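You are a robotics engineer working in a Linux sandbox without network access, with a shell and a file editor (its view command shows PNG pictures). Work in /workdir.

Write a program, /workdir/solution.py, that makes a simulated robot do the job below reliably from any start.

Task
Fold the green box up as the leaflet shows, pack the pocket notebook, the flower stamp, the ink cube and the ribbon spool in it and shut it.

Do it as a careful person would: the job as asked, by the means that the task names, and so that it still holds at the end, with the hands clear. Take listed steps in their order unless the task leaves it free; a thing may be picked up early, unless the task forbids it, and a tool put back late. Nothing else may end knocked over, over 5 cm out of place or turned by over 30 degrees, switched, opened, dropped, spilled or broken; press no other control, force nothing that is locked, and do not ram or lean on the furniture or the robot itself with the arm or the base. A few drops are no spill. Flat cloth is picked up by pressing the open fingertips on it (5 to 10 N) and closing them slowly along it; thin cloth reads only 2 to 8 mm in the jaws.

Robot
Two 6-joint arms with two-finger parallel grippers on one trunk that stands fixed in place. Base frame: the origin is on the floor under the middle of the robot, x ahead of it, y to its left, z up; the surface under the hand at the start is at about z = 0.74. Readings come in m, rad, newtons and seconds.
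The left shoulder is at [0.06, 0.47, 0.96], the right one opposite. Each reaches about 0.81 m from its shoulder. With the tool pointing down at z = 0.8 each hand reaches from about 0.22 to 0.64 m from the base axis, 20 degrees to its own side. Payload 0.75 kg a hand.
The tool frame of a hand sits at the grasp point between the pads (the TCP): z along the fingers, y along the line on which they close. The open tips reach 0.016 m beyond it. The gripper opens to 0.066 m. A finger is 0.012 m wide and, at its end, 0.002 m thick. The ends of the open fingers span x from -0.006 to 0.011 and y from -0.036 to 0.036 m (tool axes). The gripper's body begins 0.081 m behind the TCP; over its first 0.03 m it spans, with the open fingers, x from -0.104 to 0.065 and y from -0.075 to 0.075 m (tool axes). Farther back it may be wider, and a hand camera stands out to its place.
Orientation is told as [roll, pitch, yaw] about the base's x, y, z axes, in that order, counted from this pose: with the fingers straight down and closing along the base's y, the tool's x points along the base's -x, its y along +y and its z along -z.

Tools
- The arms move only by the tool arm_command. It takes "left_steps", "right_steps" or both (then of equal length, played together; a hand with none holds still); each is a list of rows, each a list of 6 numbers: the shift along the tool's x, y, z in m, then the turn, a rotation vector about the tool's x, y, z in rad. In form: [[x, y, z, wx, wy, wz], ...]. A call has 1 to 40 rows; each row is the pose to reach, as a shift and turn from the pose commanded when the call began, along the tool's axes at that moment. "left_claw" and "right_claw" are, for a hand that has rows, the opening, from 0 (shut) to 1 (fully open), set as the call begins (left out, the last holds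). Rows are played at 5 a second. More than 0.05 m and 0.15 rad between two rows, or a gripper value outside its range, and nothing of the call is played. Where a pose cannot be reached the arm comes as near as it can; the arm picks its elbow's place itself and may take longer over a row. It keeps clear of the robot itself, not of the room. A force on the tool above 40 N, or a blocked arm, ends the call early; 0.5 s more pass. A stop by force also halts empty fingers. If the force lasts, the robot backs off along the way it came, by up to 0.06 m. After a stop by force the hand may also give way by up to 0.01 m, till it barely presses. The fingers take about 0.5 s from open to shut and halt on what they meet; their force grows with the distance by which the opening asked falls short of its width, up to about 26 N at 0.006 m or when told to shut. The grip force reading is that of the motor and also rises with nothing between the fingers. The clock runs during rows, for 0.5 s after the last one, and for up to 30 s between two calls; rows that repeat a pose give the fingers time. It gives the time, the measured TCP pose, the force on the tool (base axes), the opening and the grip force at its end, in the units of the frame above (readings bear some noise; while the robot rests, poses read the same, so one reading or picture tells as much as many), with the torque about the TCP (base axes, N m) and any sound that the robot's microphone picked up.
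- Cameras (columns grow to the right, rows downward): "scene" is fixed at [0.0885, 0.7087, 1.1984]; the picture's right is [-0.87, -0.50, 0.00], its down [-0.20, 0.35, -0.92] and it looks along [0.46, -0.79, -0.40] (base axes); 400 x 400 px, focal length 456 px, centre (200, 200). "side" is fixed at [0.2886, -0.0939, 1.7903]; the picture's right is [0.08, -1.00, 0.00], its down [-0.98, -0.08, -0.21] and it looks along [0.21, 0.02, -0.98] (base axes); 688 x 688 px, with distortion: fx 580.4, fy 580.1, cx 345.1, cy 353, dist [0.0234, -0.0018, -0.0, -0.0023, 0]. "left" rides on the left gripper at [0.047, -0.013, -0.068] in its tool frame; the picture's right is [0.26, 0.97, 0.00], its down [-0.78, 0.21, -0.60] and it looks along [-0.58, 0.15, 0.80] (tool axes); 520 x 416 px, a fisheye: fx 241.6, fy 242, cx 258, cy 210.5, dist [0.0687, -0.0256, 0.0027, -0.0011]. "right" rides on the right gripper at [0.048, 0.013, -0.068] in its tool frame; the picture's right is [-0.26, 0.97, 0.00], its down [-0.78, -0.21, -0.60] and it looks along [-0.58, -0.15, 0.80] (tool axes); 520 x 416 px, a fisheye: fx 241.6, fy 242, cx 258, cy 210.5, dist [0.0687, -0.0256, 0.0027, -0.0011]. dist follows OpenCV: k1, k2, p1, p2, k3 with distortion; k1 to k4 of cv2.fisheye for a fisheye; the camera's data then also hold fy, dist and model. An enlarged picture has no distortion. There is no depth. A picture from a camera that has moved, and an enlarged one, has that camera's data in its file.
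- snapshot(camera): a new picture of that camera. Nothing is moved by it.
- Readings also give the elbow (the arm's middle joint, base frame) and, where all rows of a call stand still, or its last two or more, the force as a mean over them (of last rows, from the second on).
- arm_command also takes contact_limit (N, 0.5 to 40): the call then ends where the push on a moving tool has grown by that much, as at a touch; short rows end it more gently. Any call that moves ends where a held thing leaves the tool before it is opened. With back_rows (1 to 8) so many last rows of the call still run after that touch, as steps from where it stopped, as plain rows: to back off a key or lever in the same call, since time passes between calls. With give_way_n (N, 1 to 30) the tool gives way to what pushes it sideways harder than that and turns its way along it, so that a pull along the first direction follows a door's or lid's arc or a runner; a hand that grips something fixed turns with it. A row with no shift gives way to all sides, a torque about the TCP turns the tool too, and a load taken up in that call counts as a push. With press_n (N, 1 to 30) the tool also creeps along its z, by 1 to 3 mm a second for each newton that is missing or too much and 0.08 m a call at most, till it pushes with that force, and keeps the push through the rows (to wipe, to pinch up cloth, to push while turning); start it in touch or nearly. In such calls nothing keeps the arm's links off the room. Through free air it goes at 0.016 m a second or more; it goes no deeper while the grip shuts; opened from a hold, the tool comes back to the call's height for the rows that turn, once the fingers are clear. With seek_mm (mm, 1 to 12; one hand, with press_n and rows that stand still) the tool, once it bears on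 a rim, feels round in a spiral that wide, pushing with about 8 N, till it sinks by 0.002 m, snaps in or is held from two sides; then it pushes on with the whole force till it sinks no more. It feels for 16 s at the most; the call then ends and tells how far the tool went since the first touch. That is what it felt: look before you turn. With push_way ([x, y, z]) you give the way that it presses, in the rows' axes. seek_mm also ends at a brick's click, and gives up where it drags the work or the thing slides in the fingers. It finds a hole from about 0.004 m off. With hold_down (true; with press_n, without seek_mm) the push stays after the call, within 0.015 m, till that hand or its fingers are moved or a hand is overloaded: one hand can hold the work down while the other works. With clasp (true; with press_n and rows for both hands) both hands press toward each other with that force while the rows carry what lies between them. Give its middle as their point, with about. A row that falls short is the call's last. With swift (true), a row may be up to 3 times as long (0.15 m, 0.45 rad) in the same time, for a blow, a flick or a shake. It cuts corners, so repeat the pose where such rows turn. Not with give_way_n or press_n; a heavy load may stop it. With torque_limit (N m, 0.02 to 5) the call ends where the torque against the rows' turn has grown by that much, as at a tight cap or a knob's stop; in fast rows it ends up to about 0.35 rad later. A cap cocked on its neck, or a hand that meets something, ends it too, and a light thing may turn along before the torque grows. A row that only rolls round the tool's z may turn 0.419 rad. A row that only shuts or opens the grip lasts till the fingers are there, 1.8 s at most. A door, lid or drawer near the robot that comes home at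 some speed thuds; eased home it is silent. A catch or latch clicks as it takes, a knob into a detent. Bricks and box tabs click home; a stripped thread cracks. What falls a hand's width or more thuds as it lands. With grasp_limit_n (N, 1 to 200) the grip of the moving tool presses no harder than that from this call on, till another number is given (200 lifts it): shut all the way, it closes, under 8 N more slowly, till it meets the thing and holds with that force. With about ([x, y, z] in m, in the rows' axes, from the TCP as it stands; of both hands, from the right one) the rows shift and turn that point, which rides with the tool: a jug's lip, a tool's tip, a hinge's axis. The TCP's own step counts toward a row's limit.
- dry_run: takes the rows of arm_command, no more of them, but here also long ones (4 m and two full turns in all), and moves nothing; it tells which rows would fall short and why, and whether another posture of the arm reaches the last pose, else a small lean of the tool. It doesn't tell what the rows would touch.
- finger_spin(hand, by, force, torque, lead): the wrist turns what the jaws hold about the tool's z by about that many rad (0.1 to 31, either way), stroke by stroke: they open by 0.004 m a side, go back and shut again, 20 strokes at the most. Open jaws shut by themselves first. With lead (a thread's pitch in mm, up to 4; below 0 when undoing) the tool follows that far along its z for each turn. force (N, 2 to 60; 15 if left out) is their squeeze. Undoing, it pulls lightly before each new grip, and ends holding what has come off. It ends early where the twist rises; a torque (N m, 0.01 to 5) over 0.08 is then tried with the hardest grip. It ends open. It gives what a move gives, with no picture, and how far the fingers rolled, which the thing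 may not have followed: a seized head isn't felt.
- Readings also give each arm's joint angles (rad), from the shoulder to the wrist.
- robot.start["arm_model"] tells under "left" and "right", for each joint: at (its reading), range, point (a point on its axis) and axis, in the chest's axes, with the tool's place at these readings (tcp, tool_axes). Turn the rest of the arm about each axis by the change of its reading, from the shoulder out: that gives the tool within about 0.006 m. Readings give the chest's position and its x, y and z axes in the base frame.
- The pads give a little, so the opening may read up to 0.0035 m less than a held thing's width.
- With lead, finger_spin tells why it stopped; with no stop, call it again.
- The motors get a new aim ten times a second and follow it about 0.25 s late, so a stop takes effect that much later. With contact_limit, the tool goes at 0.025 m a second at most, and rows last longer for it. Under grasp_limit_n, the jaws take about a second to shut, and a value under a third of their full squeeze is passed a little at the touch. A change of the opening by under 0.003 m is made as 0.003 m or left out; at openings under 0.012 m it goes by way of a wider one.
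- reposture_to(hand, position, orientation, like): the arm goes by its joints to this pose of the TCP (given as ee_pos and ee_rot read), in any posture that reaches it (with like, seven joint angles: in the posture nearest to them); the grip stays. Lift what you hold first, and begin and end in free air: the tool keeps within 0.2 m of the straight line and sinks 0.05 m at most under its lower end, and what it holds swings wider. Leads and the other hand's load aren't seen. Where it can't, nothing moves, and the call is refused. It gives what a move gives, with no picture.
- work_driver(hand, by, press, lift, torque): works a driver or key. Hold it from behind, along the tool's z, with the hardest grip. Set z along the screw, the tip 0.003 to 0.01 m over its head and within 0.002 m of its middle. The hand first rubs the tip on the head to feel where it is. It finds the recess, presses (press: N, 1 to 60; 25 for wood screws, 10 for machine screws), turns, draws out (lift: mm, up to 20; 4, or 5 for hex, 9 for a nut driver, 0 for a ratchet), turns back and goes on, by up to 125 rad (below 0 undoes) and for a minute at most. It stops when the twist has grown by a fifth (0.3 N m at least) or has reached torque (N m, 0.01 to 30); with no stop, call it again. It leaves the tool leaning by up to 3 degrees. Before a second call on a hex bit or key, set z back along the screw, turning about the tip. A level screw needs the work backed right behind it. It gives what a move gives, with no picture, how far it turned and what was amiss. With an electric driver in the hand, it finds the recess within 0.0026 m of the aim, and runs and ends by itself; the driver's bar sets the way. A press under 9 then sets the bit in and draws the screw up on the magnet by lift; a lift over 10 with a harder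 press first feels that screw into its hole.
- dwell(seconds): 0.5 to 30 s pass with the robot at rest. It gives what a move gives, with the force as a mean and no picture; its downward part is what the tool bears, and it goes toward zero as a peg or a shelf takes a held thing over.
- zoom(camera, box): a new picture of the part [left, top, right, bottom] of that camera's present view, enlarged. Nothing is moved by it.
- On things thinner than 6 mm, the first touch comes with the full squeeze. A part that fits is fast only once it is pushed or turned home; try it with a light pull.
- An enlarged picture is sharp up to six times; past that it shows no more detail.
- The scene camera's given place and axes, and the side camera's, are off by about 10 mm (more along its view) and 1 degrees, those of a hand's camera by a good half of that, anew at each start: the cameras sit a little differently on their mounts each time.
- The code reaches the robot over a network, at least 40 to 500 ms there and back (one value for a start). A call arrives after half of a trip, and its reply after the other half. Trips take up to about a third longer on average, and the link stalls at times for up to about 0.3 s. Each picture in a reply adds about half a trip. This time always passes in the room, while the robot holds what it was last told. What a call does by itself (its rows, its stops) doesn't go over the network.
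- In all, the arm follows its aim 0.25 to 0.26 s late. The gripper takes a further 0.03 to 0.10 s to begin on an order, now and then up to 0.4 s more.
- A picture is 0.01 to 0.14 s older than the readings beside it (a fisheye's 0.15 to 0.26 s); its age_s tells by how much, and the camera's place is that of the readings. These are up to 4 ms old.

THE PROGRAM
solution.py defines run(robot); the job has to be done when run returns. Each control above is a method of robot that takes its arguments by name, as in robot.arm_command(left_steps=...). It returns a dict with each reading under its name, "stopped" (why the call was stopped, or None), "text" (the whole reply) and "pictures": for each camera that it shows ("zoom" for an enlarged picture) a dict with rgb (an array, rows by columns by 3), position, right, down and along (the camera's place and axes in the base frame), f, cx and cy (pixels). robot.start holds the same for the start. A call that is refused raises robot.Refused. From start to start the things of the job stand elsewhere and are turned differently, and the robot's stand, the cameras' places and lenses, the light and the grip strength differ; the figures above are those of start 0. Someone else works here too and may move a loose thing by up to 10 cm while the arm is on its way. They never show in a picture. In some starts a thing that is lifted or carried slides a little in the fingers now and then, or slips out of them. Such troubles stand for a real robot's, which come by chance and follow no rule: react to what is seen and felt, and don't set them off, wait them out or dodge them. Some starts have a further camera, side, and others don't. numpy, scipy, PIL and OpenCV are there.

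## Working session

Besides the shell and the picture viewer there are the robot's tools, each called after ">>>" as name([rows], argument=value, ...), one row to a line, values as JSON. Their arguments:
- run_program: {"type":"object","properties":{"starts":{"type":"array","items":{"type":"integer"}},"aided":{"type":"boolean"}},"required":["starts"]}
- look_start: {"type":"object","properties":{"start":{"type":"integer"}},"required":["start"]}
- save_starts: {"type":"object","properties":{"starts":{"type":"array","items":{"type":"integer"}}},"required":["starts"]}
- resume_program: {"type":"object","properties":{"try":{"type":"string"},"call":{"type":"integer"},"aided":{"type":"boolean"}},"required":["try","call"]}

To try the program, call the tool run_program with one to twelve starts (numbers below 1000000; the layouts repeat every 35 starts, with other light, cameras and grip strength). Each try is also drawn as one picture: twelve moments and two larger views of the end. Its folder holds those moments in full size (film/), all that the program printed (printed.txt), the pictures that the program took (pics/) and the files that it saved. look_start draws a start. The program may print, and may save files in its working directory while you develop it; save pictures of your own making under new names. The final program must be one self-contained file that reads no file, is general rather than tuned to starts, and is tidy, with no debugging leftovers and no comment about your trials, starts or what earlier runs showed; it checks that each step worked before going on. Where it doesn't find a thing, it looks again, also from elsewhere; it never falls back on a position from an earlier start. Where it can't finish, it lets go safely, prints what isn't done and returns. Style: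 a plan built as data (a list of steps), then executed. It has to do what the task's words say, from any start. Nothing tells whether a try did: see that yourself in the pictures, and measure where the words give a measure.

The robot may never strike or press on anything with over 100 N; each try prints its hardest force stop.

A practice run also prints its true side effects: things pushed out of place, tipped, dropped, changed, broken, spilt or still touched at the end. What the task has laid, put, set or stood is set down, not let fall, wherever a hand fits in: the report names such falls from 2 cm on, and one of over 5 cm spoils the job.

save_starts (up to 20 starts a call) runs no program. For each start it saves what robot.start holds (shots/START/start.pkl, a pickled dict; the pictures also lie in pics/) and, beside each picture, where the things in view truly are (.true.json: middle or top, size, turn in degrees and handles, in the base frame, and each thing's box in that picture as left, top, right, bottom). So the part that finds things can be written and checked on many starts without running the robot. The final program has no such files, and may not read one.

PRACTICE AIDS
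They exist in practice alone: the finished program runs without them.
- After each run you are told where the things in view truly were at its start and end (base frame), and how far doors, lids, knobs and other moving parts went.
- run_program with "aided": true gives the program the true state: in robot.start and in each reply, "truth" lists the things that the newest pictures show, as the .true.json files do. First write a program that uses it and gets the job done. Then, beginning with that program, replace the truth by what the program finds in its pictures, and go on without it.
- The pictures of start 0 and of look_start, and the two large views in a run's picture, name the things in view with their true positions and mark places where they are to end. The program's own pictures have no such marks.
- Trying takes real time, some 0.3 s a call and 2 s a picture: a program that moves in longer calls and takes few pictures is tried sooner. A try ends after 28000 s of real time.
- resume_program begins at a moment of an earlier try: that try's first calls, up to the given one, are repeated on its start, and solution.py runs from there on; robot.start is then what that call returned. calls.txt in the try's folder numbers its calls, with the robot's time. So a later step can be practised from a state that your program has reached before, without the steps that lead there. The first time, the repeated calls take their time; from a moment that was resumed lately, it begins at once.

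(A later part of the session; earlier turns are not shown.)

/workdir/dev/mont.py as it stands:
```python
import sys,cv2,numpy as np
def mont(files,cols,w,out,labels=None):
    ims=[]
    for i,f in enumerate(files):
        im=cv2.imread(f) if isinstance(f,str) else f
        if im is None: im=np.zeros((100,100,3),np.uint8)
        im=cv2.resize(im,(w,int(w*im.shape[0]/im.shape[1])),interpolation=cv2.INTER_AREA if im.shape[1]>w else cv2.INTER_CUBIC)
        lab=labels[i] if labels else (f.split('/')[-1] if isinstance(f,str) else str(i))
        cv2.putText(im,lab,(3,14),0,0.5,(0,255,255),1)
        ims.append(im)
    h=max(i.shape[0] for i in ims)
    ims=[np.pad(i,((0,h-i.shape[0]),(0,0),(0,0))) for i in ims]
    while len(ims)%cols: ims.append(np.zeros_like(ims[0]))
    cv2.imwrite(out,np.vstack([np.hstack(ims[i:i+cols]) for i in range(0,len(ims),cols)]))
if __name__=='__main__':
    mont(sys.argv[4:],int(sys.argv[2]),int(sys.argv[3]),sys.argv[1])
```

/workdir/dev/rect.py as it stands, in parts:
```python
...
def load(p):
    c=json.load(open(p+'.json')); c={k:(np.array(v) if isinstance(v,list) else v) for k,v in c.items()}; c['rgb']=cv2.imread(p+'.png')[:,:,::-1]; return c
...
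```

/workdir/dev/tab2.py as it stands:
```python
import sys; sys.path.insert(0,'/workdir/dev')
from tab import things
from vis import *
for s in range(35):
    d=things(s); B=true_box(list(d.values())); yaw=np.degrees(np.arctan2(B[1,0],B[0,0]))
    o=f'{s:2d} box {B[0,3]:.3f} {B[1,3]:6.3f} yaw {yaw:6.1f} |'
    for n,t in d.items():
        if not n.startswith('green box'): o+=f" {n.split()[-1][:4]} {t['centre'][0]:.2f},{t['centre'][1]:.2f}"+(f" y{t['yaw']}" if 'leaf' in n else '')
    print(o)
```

```bash
cd /workdir; cat src/f_fold.py src/g_lid.py
```

```text
# ---------------------------------------------------------------- folding

CREASE_MOMENT = 1.28  # N mm for each mm of a yielding crease
KEPT = 0.6            # the share of a fold that the card keeps once it has been held there
FRONT = ["front wall", "wall top", "inner wall", "left front ear", "right front ear", "base"]
HOLDING = {"base": [(x, y) for x in (-40, 0, 40) for y in (-55, 0, 55)],
           "lid": [(x, y) for x in (-45, -20, 20, 45) for y in (15, 45, 75)]}


def resting(T):
    """The pose lifted so that the lowest corner of the fingertips is where their middle was."""
    return raised(T, T[2, 3] - carry(T, SHUT_FINGERS)[:, 2].min())


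class Folder(Watcher):
    """Folds the panels."""

    def approach(self, hand, T, width):
        self.travel(hand, T, width)
        self.anchor(hand)

    def press(self, hand, T, force):
        self.move(hand, T, step=2, push=-3 * Z)
        self.stay(hand, 3, push=-0.6 * force * Z)
        self.stay(hand, 3, push=-force * Z)

    def let_up(self, hand, height=75):
        self.ease(hand, hand.at(hand.goal), hold=2)
        self.move(hand, raised(hand.at(hand.goal), height), step=20)

    def with_holder(self, work, panel, spots, boxes):
        """Picks one of the ways to work, and lets the other hand press on a panel clear of it."""
        def path(hand, spot, lean, spin, bearing):
            T = resting(leaning(hand, carry(self.box.panel(panel), [*spot, CARD / 2]), lean, spin, bearing))
            return [raised(T, 75), T]

        pairs = []
        for hand in self.hands:
            ways = [way for way in work if way.hand is not hand][:30]
            with suppress(Trouble):
                holds = self.choices([hand], path, 0, [panel], lambda spot, lean, spin, bearing: 0.004 * lean, boxes,
                                     other=False, spot=spots * bool(ways), lean=(10, 20, 30, 40), spin=range(0, 360, 45),
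                                     bearing=(-30, 0, 30))[:400]
                holder = hand.balls(np.array([hold.postures[1] for hold in holds])[:, None], 0)
                for way in ways:
                    gaps = ball_gap(holder, way.hand.balls(way.postures, 14)).min(-1)
                    scores = way.score + np.array([hold.score for hold in holds]) + 2 * np.minimum(gaps / 25 - 1, 0)
                    i = np.argmax(np.where(gaps > 3, scores, -99))
                    if gaps[i] > 3:
                        pairs.append((scores[i], way, holds[i], gaps[i]))
        if not pairs:
            raise Trouble("the two hands do not fit together at the box")
        _, way, hold, gap = max(pairs, key=lambda pair: pair[0])
        self.worst = min(self.worst, gap / 25)
        self.park(self.choose([way]).hand)
        above, down = path(self.choose([hold]).hand, **hold.options)
        self.approach(hold.hand, above, 0)
        self.check_box(hold.hand)
        self.move(hold.hand, raised(down, 5), step=20)
        self.settle(hold.hand, 2, 2)
        self.press(hold.hand, down, 16)
        return way

    def pinch(self, hand, grip, length, angle, dip):
        """Presses one fingertip down behind a crease, closes the other on the panel's edge and rolls it up."""
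        def at(roll, width, up=CARD / 2):
            return grip(-7, up + 0.02 * max(roll, 0), roll, width)

        span = length * cos(angle)
        dip = -1 if angle > 4 else dip
        self.move(hand, at(dip, span + 12, 7), width=span + 12)
        self.settle(hand)
        self.press(hand, at(dip, span + 12), 21)
        inward = unit(grip(-1, 0)[:3, 3] - grip(0, 0)[:3, 3])
        self.stay(hand, 4, width=span - 10, grasp_limit_n=10, push=4 * inward - 21 * Z)
        held = np.clip(hand.width, span - 3, span + 7)
        self.move(hand, *[at(roll, held - 0.05 * roll)
                          for roll in (*np.linspace(dip, 1, 7)[1:], 2, 3.5, 5, 6.5, 8, *range(10, 35, 2))])
        self.move(hand, at(46, held - 2.3), swing=2, push=2 * inward - 17 * Z, hold=10)
        self.ease(hand, at(46, span + 15, 5), width=span + 15, hold=1)

    def start_fold(self, name):
        """Brings a flat panel off the table; returns the hand and its way of gripping."""
        def path(hand, along, lean, flip):
            grip = jaws(self.box.crease(name), along, lean, flip)
            return [grip(-9, 80, 0, 58), *[grip(-9, 1.5, roll, 58) for roll in (-3, 20, 46)], grip(0, 32), grip(-14, 29, 26)]

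        panels = [name, "inner wall"] if name == "wall top" else [name]
        length = LENGTH[name] + sum(LENGTH[n] - 2.8 for n in panels[1:])
        spots = full_height(name, (-30, -15, 0, 15, 30, 40)) if len(panels) == 1 else (-15, 0, 15)
        way = self.choose(self.choices(self.hands, path, 50, [*panels, PANELS[name].parent, "base"],
                                       lambda along, lean, flip: 0.012 * abs(lean) + 0.001 * abs(along), other=False,
                                       along=spots, lean=LEANS, flip=(0, 1)))
        hand = way.hand
        self.park(self.other(hand))
        self.approach(hand, way.postures[0], OPEN)
        self.check_box(hand)
        for dip in (-2.4, -3, -1.6, -3.6, None):
            angle = sum(self.box.angle[n] for n in panels)
            if angle > 15:
                return hand, way.options
            if dip is None:
                raise Trouble(f"the {name} does not come off the table")
            self.pinch(hand, jaws(self.box.crease(name), **way.options), length, max(angle, 0), dip)
            self.box.angle[panels[-1]] = 25
            self.move(hand, hand.at(hand.goal) @ shift(0, 0, -25), raised(path(hand, **way.options)[0], -10), width=OPEN)
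            self.read_box(self.box_views([hand]), panels[-1:], 30)

    def stand_up(self, name):
        """Gets a panel's edge off the table, closes the jaws on it, which stands it up, and leans it inward."""
        hand, options = self.start_fold(name)
        grip, length, angle = jaws(self.box.crease(name), **options), LENGTH[name], self.box.angle[name]
        span, rise = length * cos(angle), length * sin(angle)
        height = min(length - rise + 2, length - 8)

        def at(lean):
            return grip(height * cos(lean), height * sin(lean), lean - 90)

        self.move(hand, grip(-6, 12, -2, span + 18), width=span + 18)
        self.move(hand, grip(-2, 2.5, -2, span + 10), step=5)
        self.settle(hand)
        self.stay(hand, 2, width=span + 10)
        self.move(hand, *[grip((length - rise / sin(t) / 2) * cos(t), length * sin(t) - rise + 2)
                          for t in np.linspace(angle, 90, 7)], width=0, grasp_limit_n=200, hold=2)
        self.move(hand, *map(at, np.linspace(90, 114, 4)), push=-3 * Z, hold=25)
        self.ease(hand, *map(at, np.linspace(114, 88, 4)))
        self.move(hand, grip(-3, height, 0, 30), width=30, hold=2)
        self.box.angle[name] = 65
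        self.move(hand, grip(-3, 85, 0, 30), step=20)

    def sweep(self, name, goal, at, out, back, width, cost, **options):
        """Pushes a panel along at(hand, angle, face): inward far enough past goal that it rests there, outward to goal."""
        crease, start = self.box.crease(name), self.box.angle[name]
        sense = 1 if goal > start else -1
        over = min(goal / KEPT + 1 + self.extra.get(name, 0), 168) if sense > 0 else goal - 4
        holder = "lid" if "lid" in name else "base"

        def path(hand, **mix):
            first = at(hand, start - 16 * sense, -sense, **mix)
            return [raised(first, 60), first, *[at(hand, angle, -sense, **mix) for angle in np.linspace(start, over, 4)[1:]]]

        ways = self.choices(self.hands, path, width(over), [name, PANELS[name].parent], cost, other=False, **options)
        way = self.with_holder(ways, holder, HOLDING[holder], [self.box, self.box.folded({name: over})])
        hand = way.hand

        def poses(angles):
            return [at(hand, angle, -sense, **way.options) for angle in angles]

        self.approach(hand, way.postures[0], width(start - 16 * sense))
        self.move(hand, *poses([start - 16 * sense]), step=15)
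        self.settle(hand, 2, 2)
        load = sense * CREASE_MOMENT * BREADTH[name] / out
        angles = np.linspace(start, over, int(abs(over - start) / 6) + 2)
        for stretch in filter(len, [angles[angles < 0], *np.array_split(angles[angles >= 0], 4)]):
            self.move(hand, *poses(stretch), width=width(stretch[0]), swing=7,
                      push=load * (crease @ turn(0, stretch[-1]))[:3, 2])
            if self.correct(hand, 0.5) > 14:
                raise Trouble(f"the {name} is stuck")
        self.settle(hand, 4, 1)
        self.wait(10)
        self.ease(hand, *poses(np.linspace(over, goal - sense * back, 10)), swing=7)
        self.box.angle[name] = goal
        self.let_up(hand, 60)
        self.let_up(self.other(hand))

    def lay_over(self, name, goal):
        """Over-folds a standing panel with the shut fingertips, or pushes it back if it leans in too far."""
        crease, out = self.box.crease(name), LENGTH[name] - 10

        def at(hand, angle, face, along, lean, spin):
            return touching(crease @ turn(0, angle), name, along, out, leaning(hand, crease[:3, 3], lean, spin), face)

        self.sweep(name, goal, at, out, 12, lambda angle: 0, lambda along, lean, spin: 0.006 * lean + 0.002 * abs(along),
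                   along=full_height(name, (-40, -20, 0, 20, 40)), lean=(0, 10, 20, 30), spin=range(0, 360, 45))

    def turn_ear(self, name, goal):
        """Turns an ear in between the jaws, pushing low on it and down so that its side keeps its angle."""
        crease, out = self.box.crease(name), LENGTH[name] - 8

        def width(angle):
            return 36 if angle < 0 else 10

        def at(hand, angle, face, lean, flip):
            push = (crease @ turn(0, np.clip(angle, 0, 135)))[:3, 2]
            late = np.clip((angle - 70) / 70, 0, 1)
            down = unit(leaning(hand, crease[:3, 3], lean, 0)[:3, 2] + 0.2 * late * push)
            x = unit(np.cross(push, down))
            axes = np.stack([x, np.cross(down, x), down], 1)
            place = carry(crease @ turn(0, angle), [-(3 + 4 * late) * np.sign(crease[2, 0]), out, face * CARD / 2])
            return pose(place - face * axes[:, 1] * width(angle) / 2, axes) @ turn(2, 180 * flip)

        self.sweep(name, goal, at, out, 4, width, lambda lean, flip: 0.02 * lean, lean=(0, 5, 10, 15, 20), flip=(0, 1))

    def lift_front(self):
        self.let_up(self.start_fold("wall top")[0], 20)

    def front_point(self, name, out, wall, top=0, inner=0):
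        """A point on the outer face of a front panel, out from and above the front crease."""
        box = self.box.folded({"front wall": wall, "wall top": top, "inner wall": inner})
        return carry(inverse(box.crease("front wall")) @ box.panel(name), [0, out, -CARD / 2])[1:]

    def front_way(self, keys, spots, lean=LEANS, flip=(0, 1)):
        def path(hand, **mix):
            return [T for stretch in keys(**mix) for T, _ in (stretch[0], stretch[-1])]

        ways = self.choices(self.hands, path, 40, FRONT, lambda lean, flip: 0.008 * abs(lean), other=False, lean=lean, flip=flip)
        way = self.with_holder(ways, "base", [(x, y) for x in spots for y in (45, 62)], [self.box])
        return way.hand, keys(**way.options)

    def outer_finger(self, lean, flip, along=0):
        grip = jaws(self.box.crease("front wall"), along, lean, flip)
        return lambda point, roll, width: (grip(*(point - width * np.array([cos(roll), sin(roll)])), roll, width), width)

    def raise_front(self):
        """Lifts the front wall with the outer finger and bends its upper part in over the ears."""
        top, inner = self.box.angle["wall top"] + 9, self.box.angle["inner wall"] + 18

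        def keys(lean, flip):
            at = self.outer_finger(lean, flip)
            under = [at(np.array(point), -45, 50) for point in ((112, 70), (112, 6), (112, 3), (92, 3))]
            rise = [at(self.front_point("inner wall", 36, wall, top, inner), -45, 50) for wall in np.linspace(0, 90, 12)]
            over = [at(self.front_point("inner wall", 34, 91, 18, bend), -45 + 0.3 * (bend - inner), 50)
                    for bend in np.linspace(inner, 96, 8)]
            return under, rise[:4], rise[4:8], rise[8:], over[:4], over[4:]

        hand, (under, *stretches) = self.front_way(keys, (-30, 0, 30))
        under = [T for T, _ in under]
        self.approach(hand, under[0], 50)
        self.move(hand, under[1], step=15)
        self.settle(hand)
        self.move(hand, *under[2:], step=5)
        for stretch in stretches:
            self.move(hand, *[T for T, _ in stretch])
            self.correct(hand)
        self.settle(hand)
        self.wait(10)
        self.ease(hand, *[T for T, _ in stretches[-1][::-1]], raised(stretches[-2][0][0], 15))
        self.move(hand, hand.at(hand.goal) @ shift(0, 0, -45), step=15)
        self.box.angle.update({"front wall": 50, "wall top": 7, "inner wall": 60})
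        self.let_up(self.other(hand))

    def roll_front(self, end, flip):
        """Backs the front wall near one end with one finger, rolls the inner wall down with the other and locks it."""
        wall = self.box.angle["front wall"]

        def keys(lean, flip):
            at = self.outer_finger(lean, flip, 45 * end)
            first = self.front_point("front wall", 38, wall - 10)
            come = [at(first + back, -45, OPEN) for back in (45, 0)]
            rise = [at(self.front_point("front wall", 38 - 4 * share, wall + share * (90 - wall)), -45 - 17 * share, OPEN)
                    for share in np.linspace(0, 1, 6)]
            down = [at(self.front_point("front wall", 30, 90), -56, width) for width in (66, 60, 54)]
            for way, top, height in ((160, 8, 30), (180, 12, 30), (200, 16, 29), (215, 18, 27), (230, 18, 24),
                                     (245, 25, 21), (255, 50, 19)):
                back = self.front_point("front wall", height, 90)
                span = back - self.front_point("inner wall", 33, 90, top, way - 90 - top)
                down.append(at(back, np.degrees(np.arctan2(span[1], span[0])), np.hypot(*span)))
            return come, rise, down + [at(self.front_point("front wall", 19, 90), 0, 9)]

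        hand, (come, rise, down) = self.front_way(keys, [-36 * end], lean=[15 * end], flip=[flip])
        inward = -self.box.crease("front wall")[:3, 1]
        self.approach(hand, come[0][0], OPEN)
        self.move(hand, come[1][0])
        self.settle(hand)
        self.move(hand, *[T for T, _ in rise], push=7 * inward, hold=2)
        self.box.angle["front wall"], self.clicks = 90, 0
        for (T, _), (_, width) in zip(down[1:], down):
            self.move(hand, T, width=width, step=4, swing=3, hold=1, grasp_limit_n=200,
                      push=(2 + 5 * np.clip(width / 20 - 1, 0, 1)) * inward - 8 * (width < 46) * Z)
        self.stay(hand, 5, width=0, push=-12 * Z)
        self.wait(4)
        self.box.angle.update({"wall top": 76, "inner wall": 104, "left front ear": 90, "right front ear": 90})
        self.let_up(self.other(hand))
        self.lock_front(hand, end)

    def lock_front(self, clamp, end):
        """Presses on the clamped wall's top with the flank of the other hand's finger till the tabs click home."""
        self.stay(clamp, 3, width=12)
        self.stay(clamp, 6, width=0, grasp_limit_n=7)
        hand, crease = self.other(clamp), self.box.crease("front wall")

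        def path(hand, along, lean, swing, flip):
            T = crease @ shift(along, 3, 49.5) @ turn(2, swing) @ turn(0, lean) @ turn(0, 180) @ turn(2, 180 * flip)
            return [raised(T, 60), T]

        way = self.choose(self.choices([hand], path, 0, FRONT, lambda along, lean, swing, flip: 0.02 * (65 - lean), room=12,
                                       along=-end * np.array([25, 35, 45]), lean=(60, 65), swing=(-10, 0, 10), flip=(0, 1)))
        above, down = path(hand, **way.options)
        self.approach(hand, above, 0)
        self.move(hand, raised(down, 12))
        self.settle(hand)
        self.move(hand, down, step=2, push=-3 * Z)
        for force in (10, 18, 25, 29, 31, 33):
            self.stay(hand, 4, push=-force * Z)
            if self.clicks >= 2 and force > 26:
                break
        self.wait(3)
        self.ease(hand, down, hold=2)
        self.ease(clamp, clamp.at(clamp.goal), width=24, hold=3, grasp_limit_n=200)
        self.let_up(clamp)
        self.move(hand, above)


# ---------------------------------------------------------------- the lid

Hold = namedtuple("Hold", "hand above down")


class Closer(Folder):
    """Raises and shuts the lid."""

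    def lid_hands(self):
        """The hand on the side of the lid and the other one."""
        return self.hands if self.box.place[1, 1] > 0 else self.hands[::-1]

    def lid_ways(self, hand, boxes, out, first=None):
        """The ways to push the lid through the states of the boxes, with the fingertips so far out on it."""
        def path(hand, along, lean, swing, spin):
            axes = self.box.place @ turn(2, swing) @ turn(0, -lean) @ DOWN @ turn(2, spin)
            return ([pose(carry(self.box.place, [along, *first]), axes[:3, :3])] if first else []) + [
                touching(box.panel("lid"), "lid", along, out, axes) for box in boxes]

        return self.choices([hand], path, 0, ["lid", "lid flap"],
                            lambda along, lean, swing, spin: 0.005 * abs(swing) + 0.004 * abs(along),
                            stages=boxes[:1] * bool(first) + boxes, other=False, room=15,
                            along=(-25, 0, 25), lean=(40, 48), swing=range(-45, 46, 15), spin=range(0, 360, 45))

    def wall_hold(self, hand, boxes, walls, clear_of):
        """The best way for a hand to clamp one of the standing walls, clear of the other hand's postures."""
        found = []
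        for name in walls:
            def path(hand, along, lean, flip):
                T = jaws(self.box.crease(name), along, lean, flip)(-3 * (name in FRONT), 28)
                return [T @ shift(0, 0, -55), T]

            with suppress(Trouble):
                found += self.choices([hand], path, 24, FRONT if name in FRONT else [name],
                                      lambda along, lean, flip: 0.005 * abs(lean) + 0.001 * abs(along), boxes,
                                      other=False, room=15, along=range(-50, 51, 10),
                                      lean=(-50, -40, -30, -15, 0, 15, 30, 40, 50), flip=(0, 1))
        others = self.other(hand).balls(clear_of, 0)
        gaps = [ball_gap(hand.balls(hold.postures[:, None], 24), others).min() for hold in found]
        found = [hold._replace(score=min(hold.score, gap / 20)) for hold, gap in zip(found, gaps) if gap > 3]
        if not found:
            raise Trouble("no hand can hold the box")
        return Hold(hand, *hand.at(self.choose(sorted(found, key=lambda hold: -hold.score)).postures))

    def take_hold(self, hold):
        self.park(self.other(hold.hand))
        self.approach(hold.hand, hold.above, 24)
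        self.check_box(hold.hand)
        self.move(hold.hand, hold.down)
        self.settle(hold.hand)
        self.stay(hold.hand, 5, width=0, grasp_limit_n=200)
        if not self.gripping(hold.hand, 0.8, 12):
            raise Trouble("the jaws missed the wall")

    def drop_hold(self, hold):
        self.ease(hold.hand, hold.down, width=24, hold=2)
        self.move(hold.hand, hold.above)

    @staticmethod
    def gripping(hand, low, high):
        return low < hand.width < high

    def raise_back(self):
        """Lifts the box by its front wall to get under the lid, then pushes the back wall and the lid up."""
        hand, holder = self.lid_hands()
        folds = [(12, 3), (20, 6), (30, 10), (45, 15), (60, 15), (75, 15), (90, 15)]
        boxes = [self.box.folded({"back wall": wall, "lid": lid}) for wall, lid in folds]
        way = self.choose(self.lid_ways(hand, boxes, 130, first=(266, 18)))
        hold = self.wall_hold(holder, boxes[-1:], ["front wall"], way.postures)
        under, *sweep = hand.at(way.postures)
        behind = pose(45 * self.box.place[:3, 1])
        self.take_hold(hold)
        self.move(holder, raised(hold.down, 75))
        self.approach(hand, raised(behind @ under, 90), 0)
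        self.move(hand, behind @ under, under)
        self.move_both({holder: [hold.down], hand: [sweep[0]]}, {holder: -5 * Z}, step=6)
        self.move(hand, *sweep[1:])
        self.wait(10)
        self.move(hand, *sweep[-2:2:-1], behind @ sweep[3])
        self.box.angle.update({"back wall": 43, "lid": 2})
        self.drop_hold(hold)

    def lid_at(self, hand, angle):
        """The pose straight below the hand in which it holds the lid at an angle."""
        T = hand.at(hand.goal)
        panel = self.box.folded({"back wall": 90, "lid": angle}).panel("lid")
        fingers = carry(inverse(panel) @ T, SHUT_FINGERS)
        return raised(T, (-CARD / 2 - fingers[fingers[:, 1] < LENGTH["lid"], 2].max()) / panel[2, 2])

    def tuck_flap(self, hand, holder):
        """Pushes the flap in past the front wall while the lid comes down on it."""
        lid = self.box.angle["lid"]
        boxes = [self.box.folded({"lid": lid + more, "lid flap": 90}) for more in (0, 8)]

        def flap_end(box):
            return carry(inverse(box.place) @ box.panel("lid flap"), [0, LENGTH["lid flap"], -CARD / 2])

        height = flap_end(boxes[0])[2] + 13

        def path(hand, lean, swing, spin):
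            axes = self.box.place @ turn(2, swing) @ turn(0, lean) @ DOWN @ turn(2, spin)
            return [pose(carry(self.box.place, [0, y, height + up]), axes[:3, :3])
                    for y, up in ((-125, 22), (-98, 0), (-74, 0), (-72, -12))]

        way = self.choose(self.choices([holder], path, 0, [*FRONT, "lid", "lid flap"],
                                       lambda lean, swing, spin: 0.005 * abs(swing), room=15, lean=(50, 60),
                                       swing=(-40, -20, 0, 20, 40), spin=range(0, 360, 45)))
        away, before, pushed, low = holder.at(way.postures)
        inward = self.box.place[:3, 1]
        self.approach(holder, away, 0)
        self.move(holder, before)
        self.settle(holder)
        self.move(holder, pushed, step=3, push=4 * inward)
        self.settle(holder)
        self.move_both({hand: [self.lid_at(hand, lid + 8)], holder: [low]}, {hand: -2 * Z}, step=2, hold=2)
        self.ease(holder, before, away)

    def shut_lid(self):
        """Swings the lid over while the other hand holds the box, tucks the flap in and presses the lid home."""
        hand, holder = self.lid_hands()
        wall, lid = self.box.angle["back wall"], self.box.angle["lid"]
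        end = max(48, lid + 12)
        folds = [(wall - 12, lid), (wall, lid), ((wall + 90) / 2, lid + 5), (90, lid + 10), (90, (lid + 10 + end) / 2), (90, end)]
        boxes = [self.box.folded({"back wall": wall, "lid": lid}) for wall, lid in folds]
        way = self.choose(self.lid_ways(hand, boxes, 115))
        hold = self.wall_hold(holder, boxes[-1:], ["left side", "right side"], way.postures)
        sweep = hand.at(way.postures)
        self.take_hold(hold)
        self.stay(holder, 2, push=-6 * Z)
        self.approach(hand, sweep[0], 0)
        self.move(hand, *sweep[1:])
        self.settle(hand)
        self.box.angle.update(boxes[-1].angle)
        self.drop_hold(hold)
        self.park(holder)
        self.move(hand, self.lid_at(hand, 71), step=4, push=-1.5 * Z)
        self.settle(hand)
        self.box.angle["lid"] = 71
        self.look(["lid", "lid flap"], [holder])
        self.tuck_flap(hand, holder)
        self.box.angle.update({"lid": 80, "lid flap": 100})
        self.park(holder)
        self.move(hand, self.lid_at(hand, 90), step=3, push=-6 * Z)
        self.press(hand, self.lid_at(hand, 90), 16)
        self.wait(10)
        self.box.angle.update({"lid": 90, "lid flap": 90})
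        self.let_up(hand, 100)
        self.wait(10)
```

```bash
cd /workdir; ls dev runs | head -120; cat dev/v.py; python3 dev/tab2.py
```

```text
dev:
__pycache__
cal0.pkl
cal1.py
cal2.py
cal3.py
cal4.py
col.py
ctr
exp.py
exp2.py
fing.py
geo.py
h.py
head.py
idn.py
lib.py
m.png
m2.png
mont.py
rect.py
t1.py
t2.py
t3.py
t4.py
t5.py
t6.py
tab.py
tab2.py
v.py
vis.py

runs:
003_start0
004_start0
005_start0
006_start0
007_start0
008_start0
009_start0
010_start0
011_start0
012_start0
013_start0
014_start0
015_start0
016_start0
017_start0
018_start0
019_start0
020_start0
021_start0
022_start0
023_start0
024_start0
025_start0
026_start0
027_start0
028_start0
029_start0
030_start0
031_start0
032_start0
033_start0
034_start0
035_start0
036_start0
037_start0
038_start0
039_start0
040_start0
041_start0
042_start0
043_start0
044_start0
045_start0
046_start0
047_start0
048_start0
049_start0
050_start0
051_start0
052_start0
053_start0
054_start0
055_start0
056_start0
057_start0
058_start0
059_start0
060_start0
061_start0
062_start0
063_start0
064_start0
065_start0
066_start0
067_start0
068_start0
069_start0
070_start0
071_start0
072_start0
073_start0
074_start0
075_start0
076_start0
077_start0
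import pickle,sys,os,time,json,glob
for _f in ('a_core.py','b_box.py','c_see.py'): exec(compile(open('/workdir/src/'+_f).read(),_f,'exec'))
sys.path.insert(0,'/workdir/dev')
from mont import mont
np.set_printoptions(precision=1,suppress=True,linewidth=200)
def short(n): return n if n=='lid' else ''.join(w[0] for w in n.split())
def shot(s):
    st=pickle.load(open(f'/workdir/shots/{s}/start.pkl','rb')); ts={}
    for c in st['pictures']: ts.update({t['name']:t for t in json.load(open(f'/workdir/shots/{s}/pics/000_{c}.true.json'))['things']})
    return st,ts
def true_place(ts):
    A=[];W=[]; b=Box(np.eye(4))
    for n in PANELS:
        t=ts.get('green box '+n if n!='base' else 'green box')
        if t and 'ear' not in n and 'wing' not in n: A.append(b.crease(n)[:2,3]); W.append(t.get('pivot',t['centre'])[:2])
    A=np.array(A); W=np.array(W)*1e3; a=A-A.mean(0); w=W-W.mean(0); yaw=np.arctan2((a[:,0]*w[:,1]-a[:,1]*w[:,0]).sum(),(a*w).sum())
    return pose(np.r_[W.mean(0)-about(2,yaw)[:2,:2]@A.mean(0),741.4],about(2,yaw))
def load_pic(f):
    p=json.load(open(f[:-4]+'.json')); p={k:np.array(v) if isinstance(v,list) else v for k,v in p.items()}; p['rgb']=cv2.imread(f)[:,:,::-1].copy(); return p
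def draw(view,box,step=0.7,k=1,extra=None):
    im=np.ascontiguousarray(np.clip(view.rgb*1.3,0,255).astype(np.uint8)[:,:,::-1]); im[view.known==0]//=2; im=cv2.resize(im,None,fx=k,fy=k,interpolation=cv2.INTER_CUBIC)
    def dots(P,c,r=1):
        for u,v in (view.project(P)+.5)*k-.5:
            if abs(u)<5e3 and abs(v)<5e3: cv2.circle(im,(int(round(u)),int(round(v))),r,c,-1)
    if box is not None:
        P=np.concatenate([carry(box.panel(n),RIMS[n][0]) for n in PANELS]); d,_=cast(box,view.place[:3,3],P); dots(P[d>0.995],(255,0,255),0)
        e,_=box_edges(view,box,step); ok=np.abs(misses(e))<e.sigmas; dots(e.targets[ok],(0,255,255)); dots(e.targets[~ok],(0,0,255))
    if extra is not None: dots(extra,(255,128,0),2)
    return im
 0 box 0.487 -0.109 yaw   -0.8 | note 0.63,0.30 stam 0.43,0.28 cube 0.37,-0.44 spoo 0.56,-0.43
 1 box 0.408 -0.031 yaw   30.6 | note 0.57,0.26 stam 0.51,0.41 cube 0.26,-0.43 spoo 0.28,-0.31
 2 box 0.414 -0.011 yaw -152.9 | note 0.52,0.35 stam 0.31,0.42 cube 0.57,-0.36 spoo 0.34,-0.25
 3 box 0.462 -0.072 yaw   11.6 | note 0.43,0.45 stam 0.41,0.31 cube 0.36,-0.30 spoo 0.52,-0.43
 4 box 0.376  0.078 yaw  -24.7 | note 0.37,0.53 stam 0.27,0.38 cube 0.44,-0.26 spoo 0.52,-0.40
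 5 box 0.379 -0.008 yaw    0.3 | note 0.55,0.34 stam 0.40,0.36 cube 0.56,-0.30 spoo 0.67,-0.30
 6 box 0.373  0.016 yaw    7.1 | note 0.55,0.44 stam 0.57,0.28 cube 0.41,-0.25 spoo 0.28,-0.33
 7 box 0.462 -0.037 yaw   -3.6 | note 0.28,0.38 stam 0.30,0.28 cube 0.40,-0.50 spoo 0.44,-0.43
 8 box 0.386 -0.045 yaw   20.5 | note 0.44,0.30 stam 0.52,0.42 cube 0.50,-0.25 spoo 0.41,-0.45
 9 box 0.423 -0.082 yaw   28.5 | note 0.44,0.39 stam 0.48,0.26 cube 0.41,-0.34 spoo 0.32,-0.37
10 box 0.456  0.056 yaw  169.6 | note 0.28,0.15 stam 0.45,0.36 cube 0.60,-0.30 spoo 0.29,-0.30
11 box 0.361 -0.136 yaw    2.4 | note 0.47,0.22 stam 0.39,0.24 cube 0.45,-0.46 spoo 0.54,-0.39
12 box 0.324  0.016 yaw   27.4 | note 0.33,0.41 stam 0.43,0.27 cube 0.47,-0.25 spoo 0.35,-0.25
13 box 0.363  0.111 yaw   21.7 | note 0.61,0.39 stam 0.46,0.33 cube 0.47,-0.20 spoo 0.46,-0.36
14 box 0.312 -0.069 yaw -174.0 | note 0.44,0.24 stam 0.57,0.36 cube 0.45,-0.39 spoo 0.36,-0.46
15 box 0.481  0.023 yaw  -14.7 | note 0.45,0.42 stam 0.37,0.27 cube 0.45,-0.38 spoo 0.61,-0.30
16 box 0.422 -0.018 yaw  -30.0 | note 0.36,0.28 stam 0.52,0.36 cube 0.47,-0.47 spoo 0.37,-0.32
17 box 0.366  0.009 yaw -156.1 | note 0.38,0.29 stam 0.28,0.30 cube 0.56,-0.36 spoo 0.33,-0.45
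18 box 0.416 -0.033 yaw -162.0 | note 0.67,0.28 stam 0.36,0.26 cube 0.28,-0.28 spoo 0.66,-0.44
19 box 0.286 -0.124 yaw    2.3 | note 0.33,0.37 stam 0.43,0.23 cube 0.52,-0.31 spoo 0.42,-0.37
20 box 0.462 -0.135 yaw    8.6 | note 0.45,0.28 stam 0.53,0.38 cube 0.51,-0.42 spoo 0.69,-0.49
21 box 0.364 -0.060 yaw  -16.8 | note 0.43,0.34 stam 0.43,0.46 cube 0.42,-0.31 spoo 0.58,-0.39
22 box 0.337 -0.133 yaw   29.1 | note 0.37,0.32 stam 0.29,0.20 cube 0.26,-0.35 spoo 0.43,-0.37
23 box 0.460  0.202 yaw  166.2 | note 0.34,0.55 stam 0.26,0.33 cube 0.34,-0.35 spoo 0.34,-0.23
24 box 0.284  0.220 yaw -158.4 | note 0.27,0.48 stam 0.38,0.46 cube 0.28,-0.14 spoo 0.37,-0.24
25 box 0.421  0.032 yaw   17.4 | note 0.58,0.40 stam 0.57,0.23 cube 0.60,-0.47 spoo 0.44,-0.34
26 box 0.435  0.084 yaw  -25.0 | note 0.30,0.48 stam 0.44,0.46 cube 0.43,-0.28 spoo 0.36,-0.24
27 box 0.402 -0.125 yaw  -18.9 | note 0.30,0.14 stam 0.36,0.32 cube 0.40,-0.39 spoo 0.48,-0.40
28 box 0.443 -0.070 yaw   -9.3 | note 0.25,0.38 stam 0.23,0.24 cube 0.23,-0.43 spoo 0.32,-0.37
29 box 0.406 -0.152 yaw   39.1 | note 0.47,0.16 stam 0.40,0.36 cube 0.32,-0.35 spoo 0.40,-0.41
30 box 0.400 -0.056 yaw   42.3 | note 0.30,0.38 stam 0.47,0.30 cube 0.54,-0.38 spoo 0.44,-0.31
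31 box 0.421 -0.150 yaw    8.4 | note 0.44,0.25 stam 0.52,0.35 cube 0.33,-0.44 spoo 0.44,-0.40
32 box 0.410  0.154 yaw  -10.8 | note 0.60,0.55 stam 0.69,0.30 cube 0.43,-0.32 spoo 0.43,-0.14
33 box 0.436 -0.004 yaw   24.8 | note 0.53,0.31 stam 0.42,0.42 cube 0.33,-0.41 spoo 0.39,-0.30
34 box 0.331  0.099 yaw -138.1 | note 0.29,0.37 stam 0.42,0.33 cube 0.29,-0.33 spoo 0.56,-0.21 leaf 0.65,0.17 y-76.0
```

View /workdir/start0/pics/000_side.png

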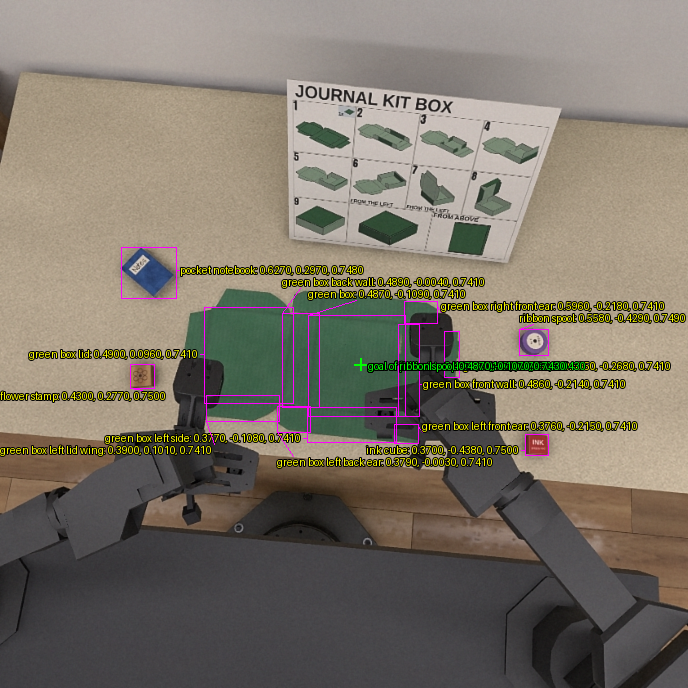

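```bash
cd /workdir; cat dev/h.py | head -120; cat shots/0/pics/000_side.true.json | python3 -c "
import json,sys
d=json.load(sys.stdin)
for t in d['things']: print({k:v for k,v in t.items()})
" | cut -c1-330
```

```text
import pickle,sys,os,traceback,time
for _f in ('a_core.py','b_box.py','d_plan.py','e_fold.py'): exec(compile(open('/workdir/src/'+_f).read(),_f,'exec'))
np.set_printoptions(precision=1,suppress=True,linewidth=200)
def short(n): return n if n=='lid' else ''.join(w[0] for w in n.split())
def fmt(x):
    if isinstance(x,Choice): return f'{x.hand.name[0]} {x.score:.2f} {x.options}'
    if isinstance(x,float): return f'{x:.1f}'
    return str(x)
class Dev(Folder):
    def __init__(s,robot,resume=None):
        super().__init__(robot); s.n=0; s.states={}; s.truth={}
        cal=pickle.load(open('/workdir/dev/cal0.pkl','rb'))
        def mm(T): T=T.copy(); T[:3,3]*=1000; return T
        for h in s.hands: c=cal[h.name]; h.offsets=c['dq']; h.base=mm(c['base']); h.tip=mm(c['tool'])@pose(TIP)
        s.box=Box(raised(mm(cal['B']),-1.5)); s.cams=pickle.load(open('/workdir/shots/0/start.pkl','rb'))['pictures']
        if resume:
            S=pickle.load(open(f'/workdir/runs/{resume[0]:03d}_start0/states.pkl','rb')); k=max(n for n in S if n<=resume[1]); s.n=resume[1]; s.states={n:v for n,v in S.items() if n<=k}
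            hs,s.box.place,s.box.angle=copy.deepcopy(S[k])
            for h,v in zip(s.hands,hs): h.goal,h.sent,h.way,h.trim,h.push=v
        else:
            for h in s.hands: s.anchor(h)
    def keep(s):
        s.states[s.n]=copy.deepcopy(([(h.goal,h.sent,h.way,h.trim,h.push) for h in s.hands],s.box.place,s.box.angle))
    def dump(s): s.keep(); pickle.dump(s.states,open('states.pkl','wb'))
    def call(s,control,**k):
        s.n+=1; r=super().call(control,**k)
        for t in (r.get('truth') or []): s.truth[t['name']]=t
        STD=('clock','chest','stops so far')+tuple(h+k for h in ('left','right') for k in ('_ee_','_force','_wrist','_width','_gripper','_joint','_elbow',' joints allow'))
        ex=[l for l in r['text'].split('\n') if not l.startswith(STD) and 'mean force' not in l]
        if ex and control not in('zoom','snapshot'): print('\n  TEXT',s.n,ex)
        return r
    def play(s,*a,**k): super().play(*a,**k); s.keep()
    def anchor(s,*a): super().anchor(*a); s.keep()
    def note(s,*a): print(*map(fmt,a),end=' | ')
    def zoom_at(s,name,P,size):
        cam=s.cams[name]; d=np.array(P)/1e3-cam['position']; z=d@cam['along']; u=cam['cx']+cam['f']*(d@cam['right'])/z; v=cam['cy']+cam['f']*(d@cam['down'])/z
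        w=cam['f']*size/1e3/z/2; H,W=cam['rgb'].shape[:2]; w=min(w,W/2,H/2); u=np.clip(u,w,W-w); v=np.clip(v,w,H-w)
        return s.call('zoom',camera=name,box=[int(u-w),int(v-w),int(u+w),int(v+w)])
    def look(s,tag='',cams=('side','scene'),size=520,at=(0,50,30),brief=False):
        s.truth={}
        for c in cams:
            if c in('left','right'): s.call('snapshot',camera=c)
            else: s.zoom_at(c,carry(s.box.place,at),size)
        ang={k.replace('green box ',''):t['now'] for k,t in s.truth.items() if 'now' in t}; old=dict(s.box.angle); s.box.angle.update(ang); b=s.truth.get('green box',{}); A=[];W=[]
        if b: A.append([0,0,0.]); W.append(b['centre'])
        for n in ang:
            p=PANELS[n].parent
            while p in ang: p=PANELS[p].parent
            if p=='base' and 'ear' not in n and 'wing' not in n: A.append((inverse(s.box.place)@s.box.crease(n))[:3,3]); W.append(s.truth['green box '+n]['pivot'])
        if len(A)>2:
            A=np.array(A)[:,:2]; W=np.array(W)[:,:2]*1e3; a=A-A.mean(0); w=W-W.mean(0); yaw=np.arctan2((a[:,0]*w[:,1]-a[:,1]*w[:,0]).sum(),(a*w).sum())
            s.box.place=pose(np.r_[W.mean(0)-about(2,yaw)[:2,:2]@A.mean(0),741.4],about(2,yaw))
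        if brief: print(f' [{s.n}]',s.box.place[:2,3],' '.join(f'{short(k)}={v:.0f}' for k,v in sorted(ang.items()) if abs(v-old[k])>0.6)); s.keep(); return
        print(f'\n [{s.n}] {tag}',s.box.place[:2,3],f'{heading(s.box.place):.1f}','tilt',b.get('tilt'),' '.join(f'{short(k)}={v:.0f}' for k,v in ang.items() if abs(v)>1.4)); s.keep()
    def where(s,hand,T=None,tag=''):
        T=s.box.place if T is None else T; print(f'{tag} {hand.name[0]} tip',(inverse(T)@hand.at())[:3,3],'miss',f'{s.miss(hand):.1f}','F',hand.force,f'w {hand.width:.1f} g {hand.squeeze}',end=' | ')
    def rep(s,hand,tag,name="front wall"):
        C=s.box.crease(name); T=inverse(C)@hand.at(); G=inverse(C)@hand.at(hand.goal); w=hand.width
        print(tag,hand.name[0],carry(T,[0,-w/2,0])[1:],carry(T,[0,w/2,0])[1:] if w>2 else '','miss',T[:3,3]-G[:3,3],'F',np.round(C[:3,:3].T@hand.force),f'w{w:.1f} g{hand.squeeze:.0f}',end='')
        s.look('',('side',),brief=True)
def trial(fn,resume=None):
    def run(robot):
        b=Dev(robot,resume)
        try: fn(b)
        except Exception: traceback.print_exc(limit=-3,file=sys.stdout); b.look('failed')
        b.dump()
    return run
class Fake:
    class Refused(Exception): pass
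    def __init__(s,n=0): s.start=pickle.load(open(f'/workdir/shots/{n}/start.pkl','rb'))
def offline(run,call): return Dev(Fake(),(run,call))
def why(b,path,width,touch,hands=None,**options):
    for hand in hands or b.hands:
        for v in itertools.product(*options.values()):
            k=dict(zip(options,v)); q=hand.solve(np.array(path(hand,**k))); print(hand.name,k,'margin %.2f'%hand.margin(q),'room',b.clearance(hand,q,width,touch,None,False),'q5',q[:,5],'q2 %.2f q4 %.2f'%(q[:,2].min(),q[:,4].min()))
class Sim(Dev):
    def call(s,control,**k):
        s.n+=1; return {'stopped':None}
    def play(s,postures,pushes=None,widths=None,**k):
        for h in postures: h.goal=h.read=postures[h][-1]
        for h,w in (widths or {}).items(): h.width=w
    def anchor(s,h,q=None): pass
    def look(s,*a,**k): pass
    def rep(s,*a,**k): pass
def dry(run,call):
    b=offline(run,call); b.__class__=Sim
    for h in b.hands: h.read=h.goal; h.width=0
    return b
{'name': 'green box', 'centre': [0.487, -0.109, 0.741], 'size': [0.173, 0.163, 0.003], 'yaw': -1.0, 'tilt': 0, 'foot_top_z': [0.74, 0.743], 'box': [308, 315, 405, 416]}
{'name': 'pocket notebook', 'centre': [0.627, 0.297, 0.748], 'size': [0.055, 0.085, 0.016], 'yaw': -35.0, 'tilt': 0, 'foot_top_z': [0.74, 0.756], 'box': [121, 247, 176, 298]}
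{'name': 'green box inside', 'top': [0.487, -0.107, 0.743], 'size': [0.146, 0.126], 'yaw': -1.0}
{'name': 'flower stamp', 'centre': [0.43, 0.277, 0.75], 'size': [0.038, 0.038, 0.02], 'yaw': 10.0, 'tilt': 0, 'foot_top_z': [0.74, 0.76], 'box': [130, 364, 154, 388]}
{'name': 'ink cube', 'centre': [0.37, -0.438, 0.75], 'size': [0.034, 0.034, 0.02], 'yaw': -88.0, 'tilt': 0, 'foot_top_z': [0.74, 0.76], 'box': [525, 434, 548, 455]}
{'name': 'ribbon spool', 'centre': [0.558, -0.429, 0.749], 'size': [0.046, 0.046, 0.018], 'yaw': -169.0, 'tilt': 0, 'foot_top_z': [0.74, 0.758], 'box': [519, 329, 548, 355]}
{'name': 'green box left front ear', 'centre': [0.376, -0.215, 0.741], 'handles': [[0.385, -0.238, 0.741]], 'moves': 'turns', 'axis': [-1.0, 0.01, 0.0], 'pivot': [0.376, -0.186, 0.741], 'now': -0.0, 'shut_open': [90.0, 0.0], 'box': [394, 424, 418, 443]}
{'name': 'green box left side', 'centre': [0.377, -0.108, 0.741], 'moves': 'turns', 'axis': [0.01, 1.0, 0.0], 'pivot': [0.401, -0.108, 0.741], 'now': 0.0, 'shut_open': [90.0, 0.0], 'box': [307, 407, 396, 442]}
{'name': 'green box front wall', 'centre': [0.486, -0.214, 0.741], 'moves': 'turns', 'axis': [-1.0, 0.01, 0.0], 'pivot': [0.486, -0.191, 0.741], 'now': -0.0, 'shut_open': [90.0, 0.0], 'box': [398, 324, 419, 416]}
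{'name': 'green box wall top', 'centre': [0.486, -0.241, 0.741], 'moves': 'turns', 'axis': [-1.0, 0.01, 0.0], 'pivot': [0.486, -0.238, 0.741], 'now': -0.0, 'shut_open': [90.0, 0.0]}
{'name': 'green box inner wall', 'centre': [0.485, -0.268, 0.741], 'handles': [[0.485, -0.283, 0.741]], 'moves': 'turns', 'axis': [-1.0, 0.01, 0.0], 'pivot': [0.486, -0.244, 0.741], 'now': 0.0, 'shut_open': [90.0, 0.0], 'box': [444, 331, 459, 377]}
{'name': 'green box left lid wing', 'centre': [0.39, 0.101, 0.741], 'handles': [[0.377, 0.111, 0.741]], 'moves': 'turns', 'axis': [0.01, 1.0, 0.0], 'pivot': [0.408, 0.097, 0.741], 'now': 0.0, 'shut_open': [90.0, 0.0], 'box': [206, 395, 279, 421]}
{'name': 'green box left back ear', 'centre': [0.379, -0.003, 0.741], 'handles': [[0.388, 0.017, 0.741]], 'moves': 'turns', 'axis': [1.0, -0.01, 0.0], 'pivot': [0.378, -0.029, 0.741], 'now': 0.0, 'shut_open': [90.0, 0.0], 'box': [277, 406, 310, 432]}
{'name': 'green box back wall', 'centre': [0.489, -0.004, 0.741], 'moves': 'turns', 'axis': [1.0, -0.01, 0.0], 'pivot': [0.488, -0.028, 0.741], 'now': -0.0, 'shut_open': [90.0, 0.0], 'box': [282, 313, 319, 407]}
{'name': 'green box right front ear', 'centre': [0.596, -0.218, 0.741], 'handles': [[0.591, -0.241, 0.741]], 'moves': 'turns', 'axis': [-1.0, 0.01, 0.0], 'pivot': [0.597, -0.189, 0.741], 'now': -0.0, 'shut_open': [90.0, 0.0], 'box': [404, 301, 437, 323]}
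{'name': 'green box lid', 'centre': [0.49, 0.096, 0.741], 'moves': 'turns', 'axis': [1.0, -0.01, 0.0], 'pivot': [0.489, 0.019, 0.741], 'now': 0.0, 'shut_open': [90.0, 0.0], 'box': [204, 307, 293, 403]}
```

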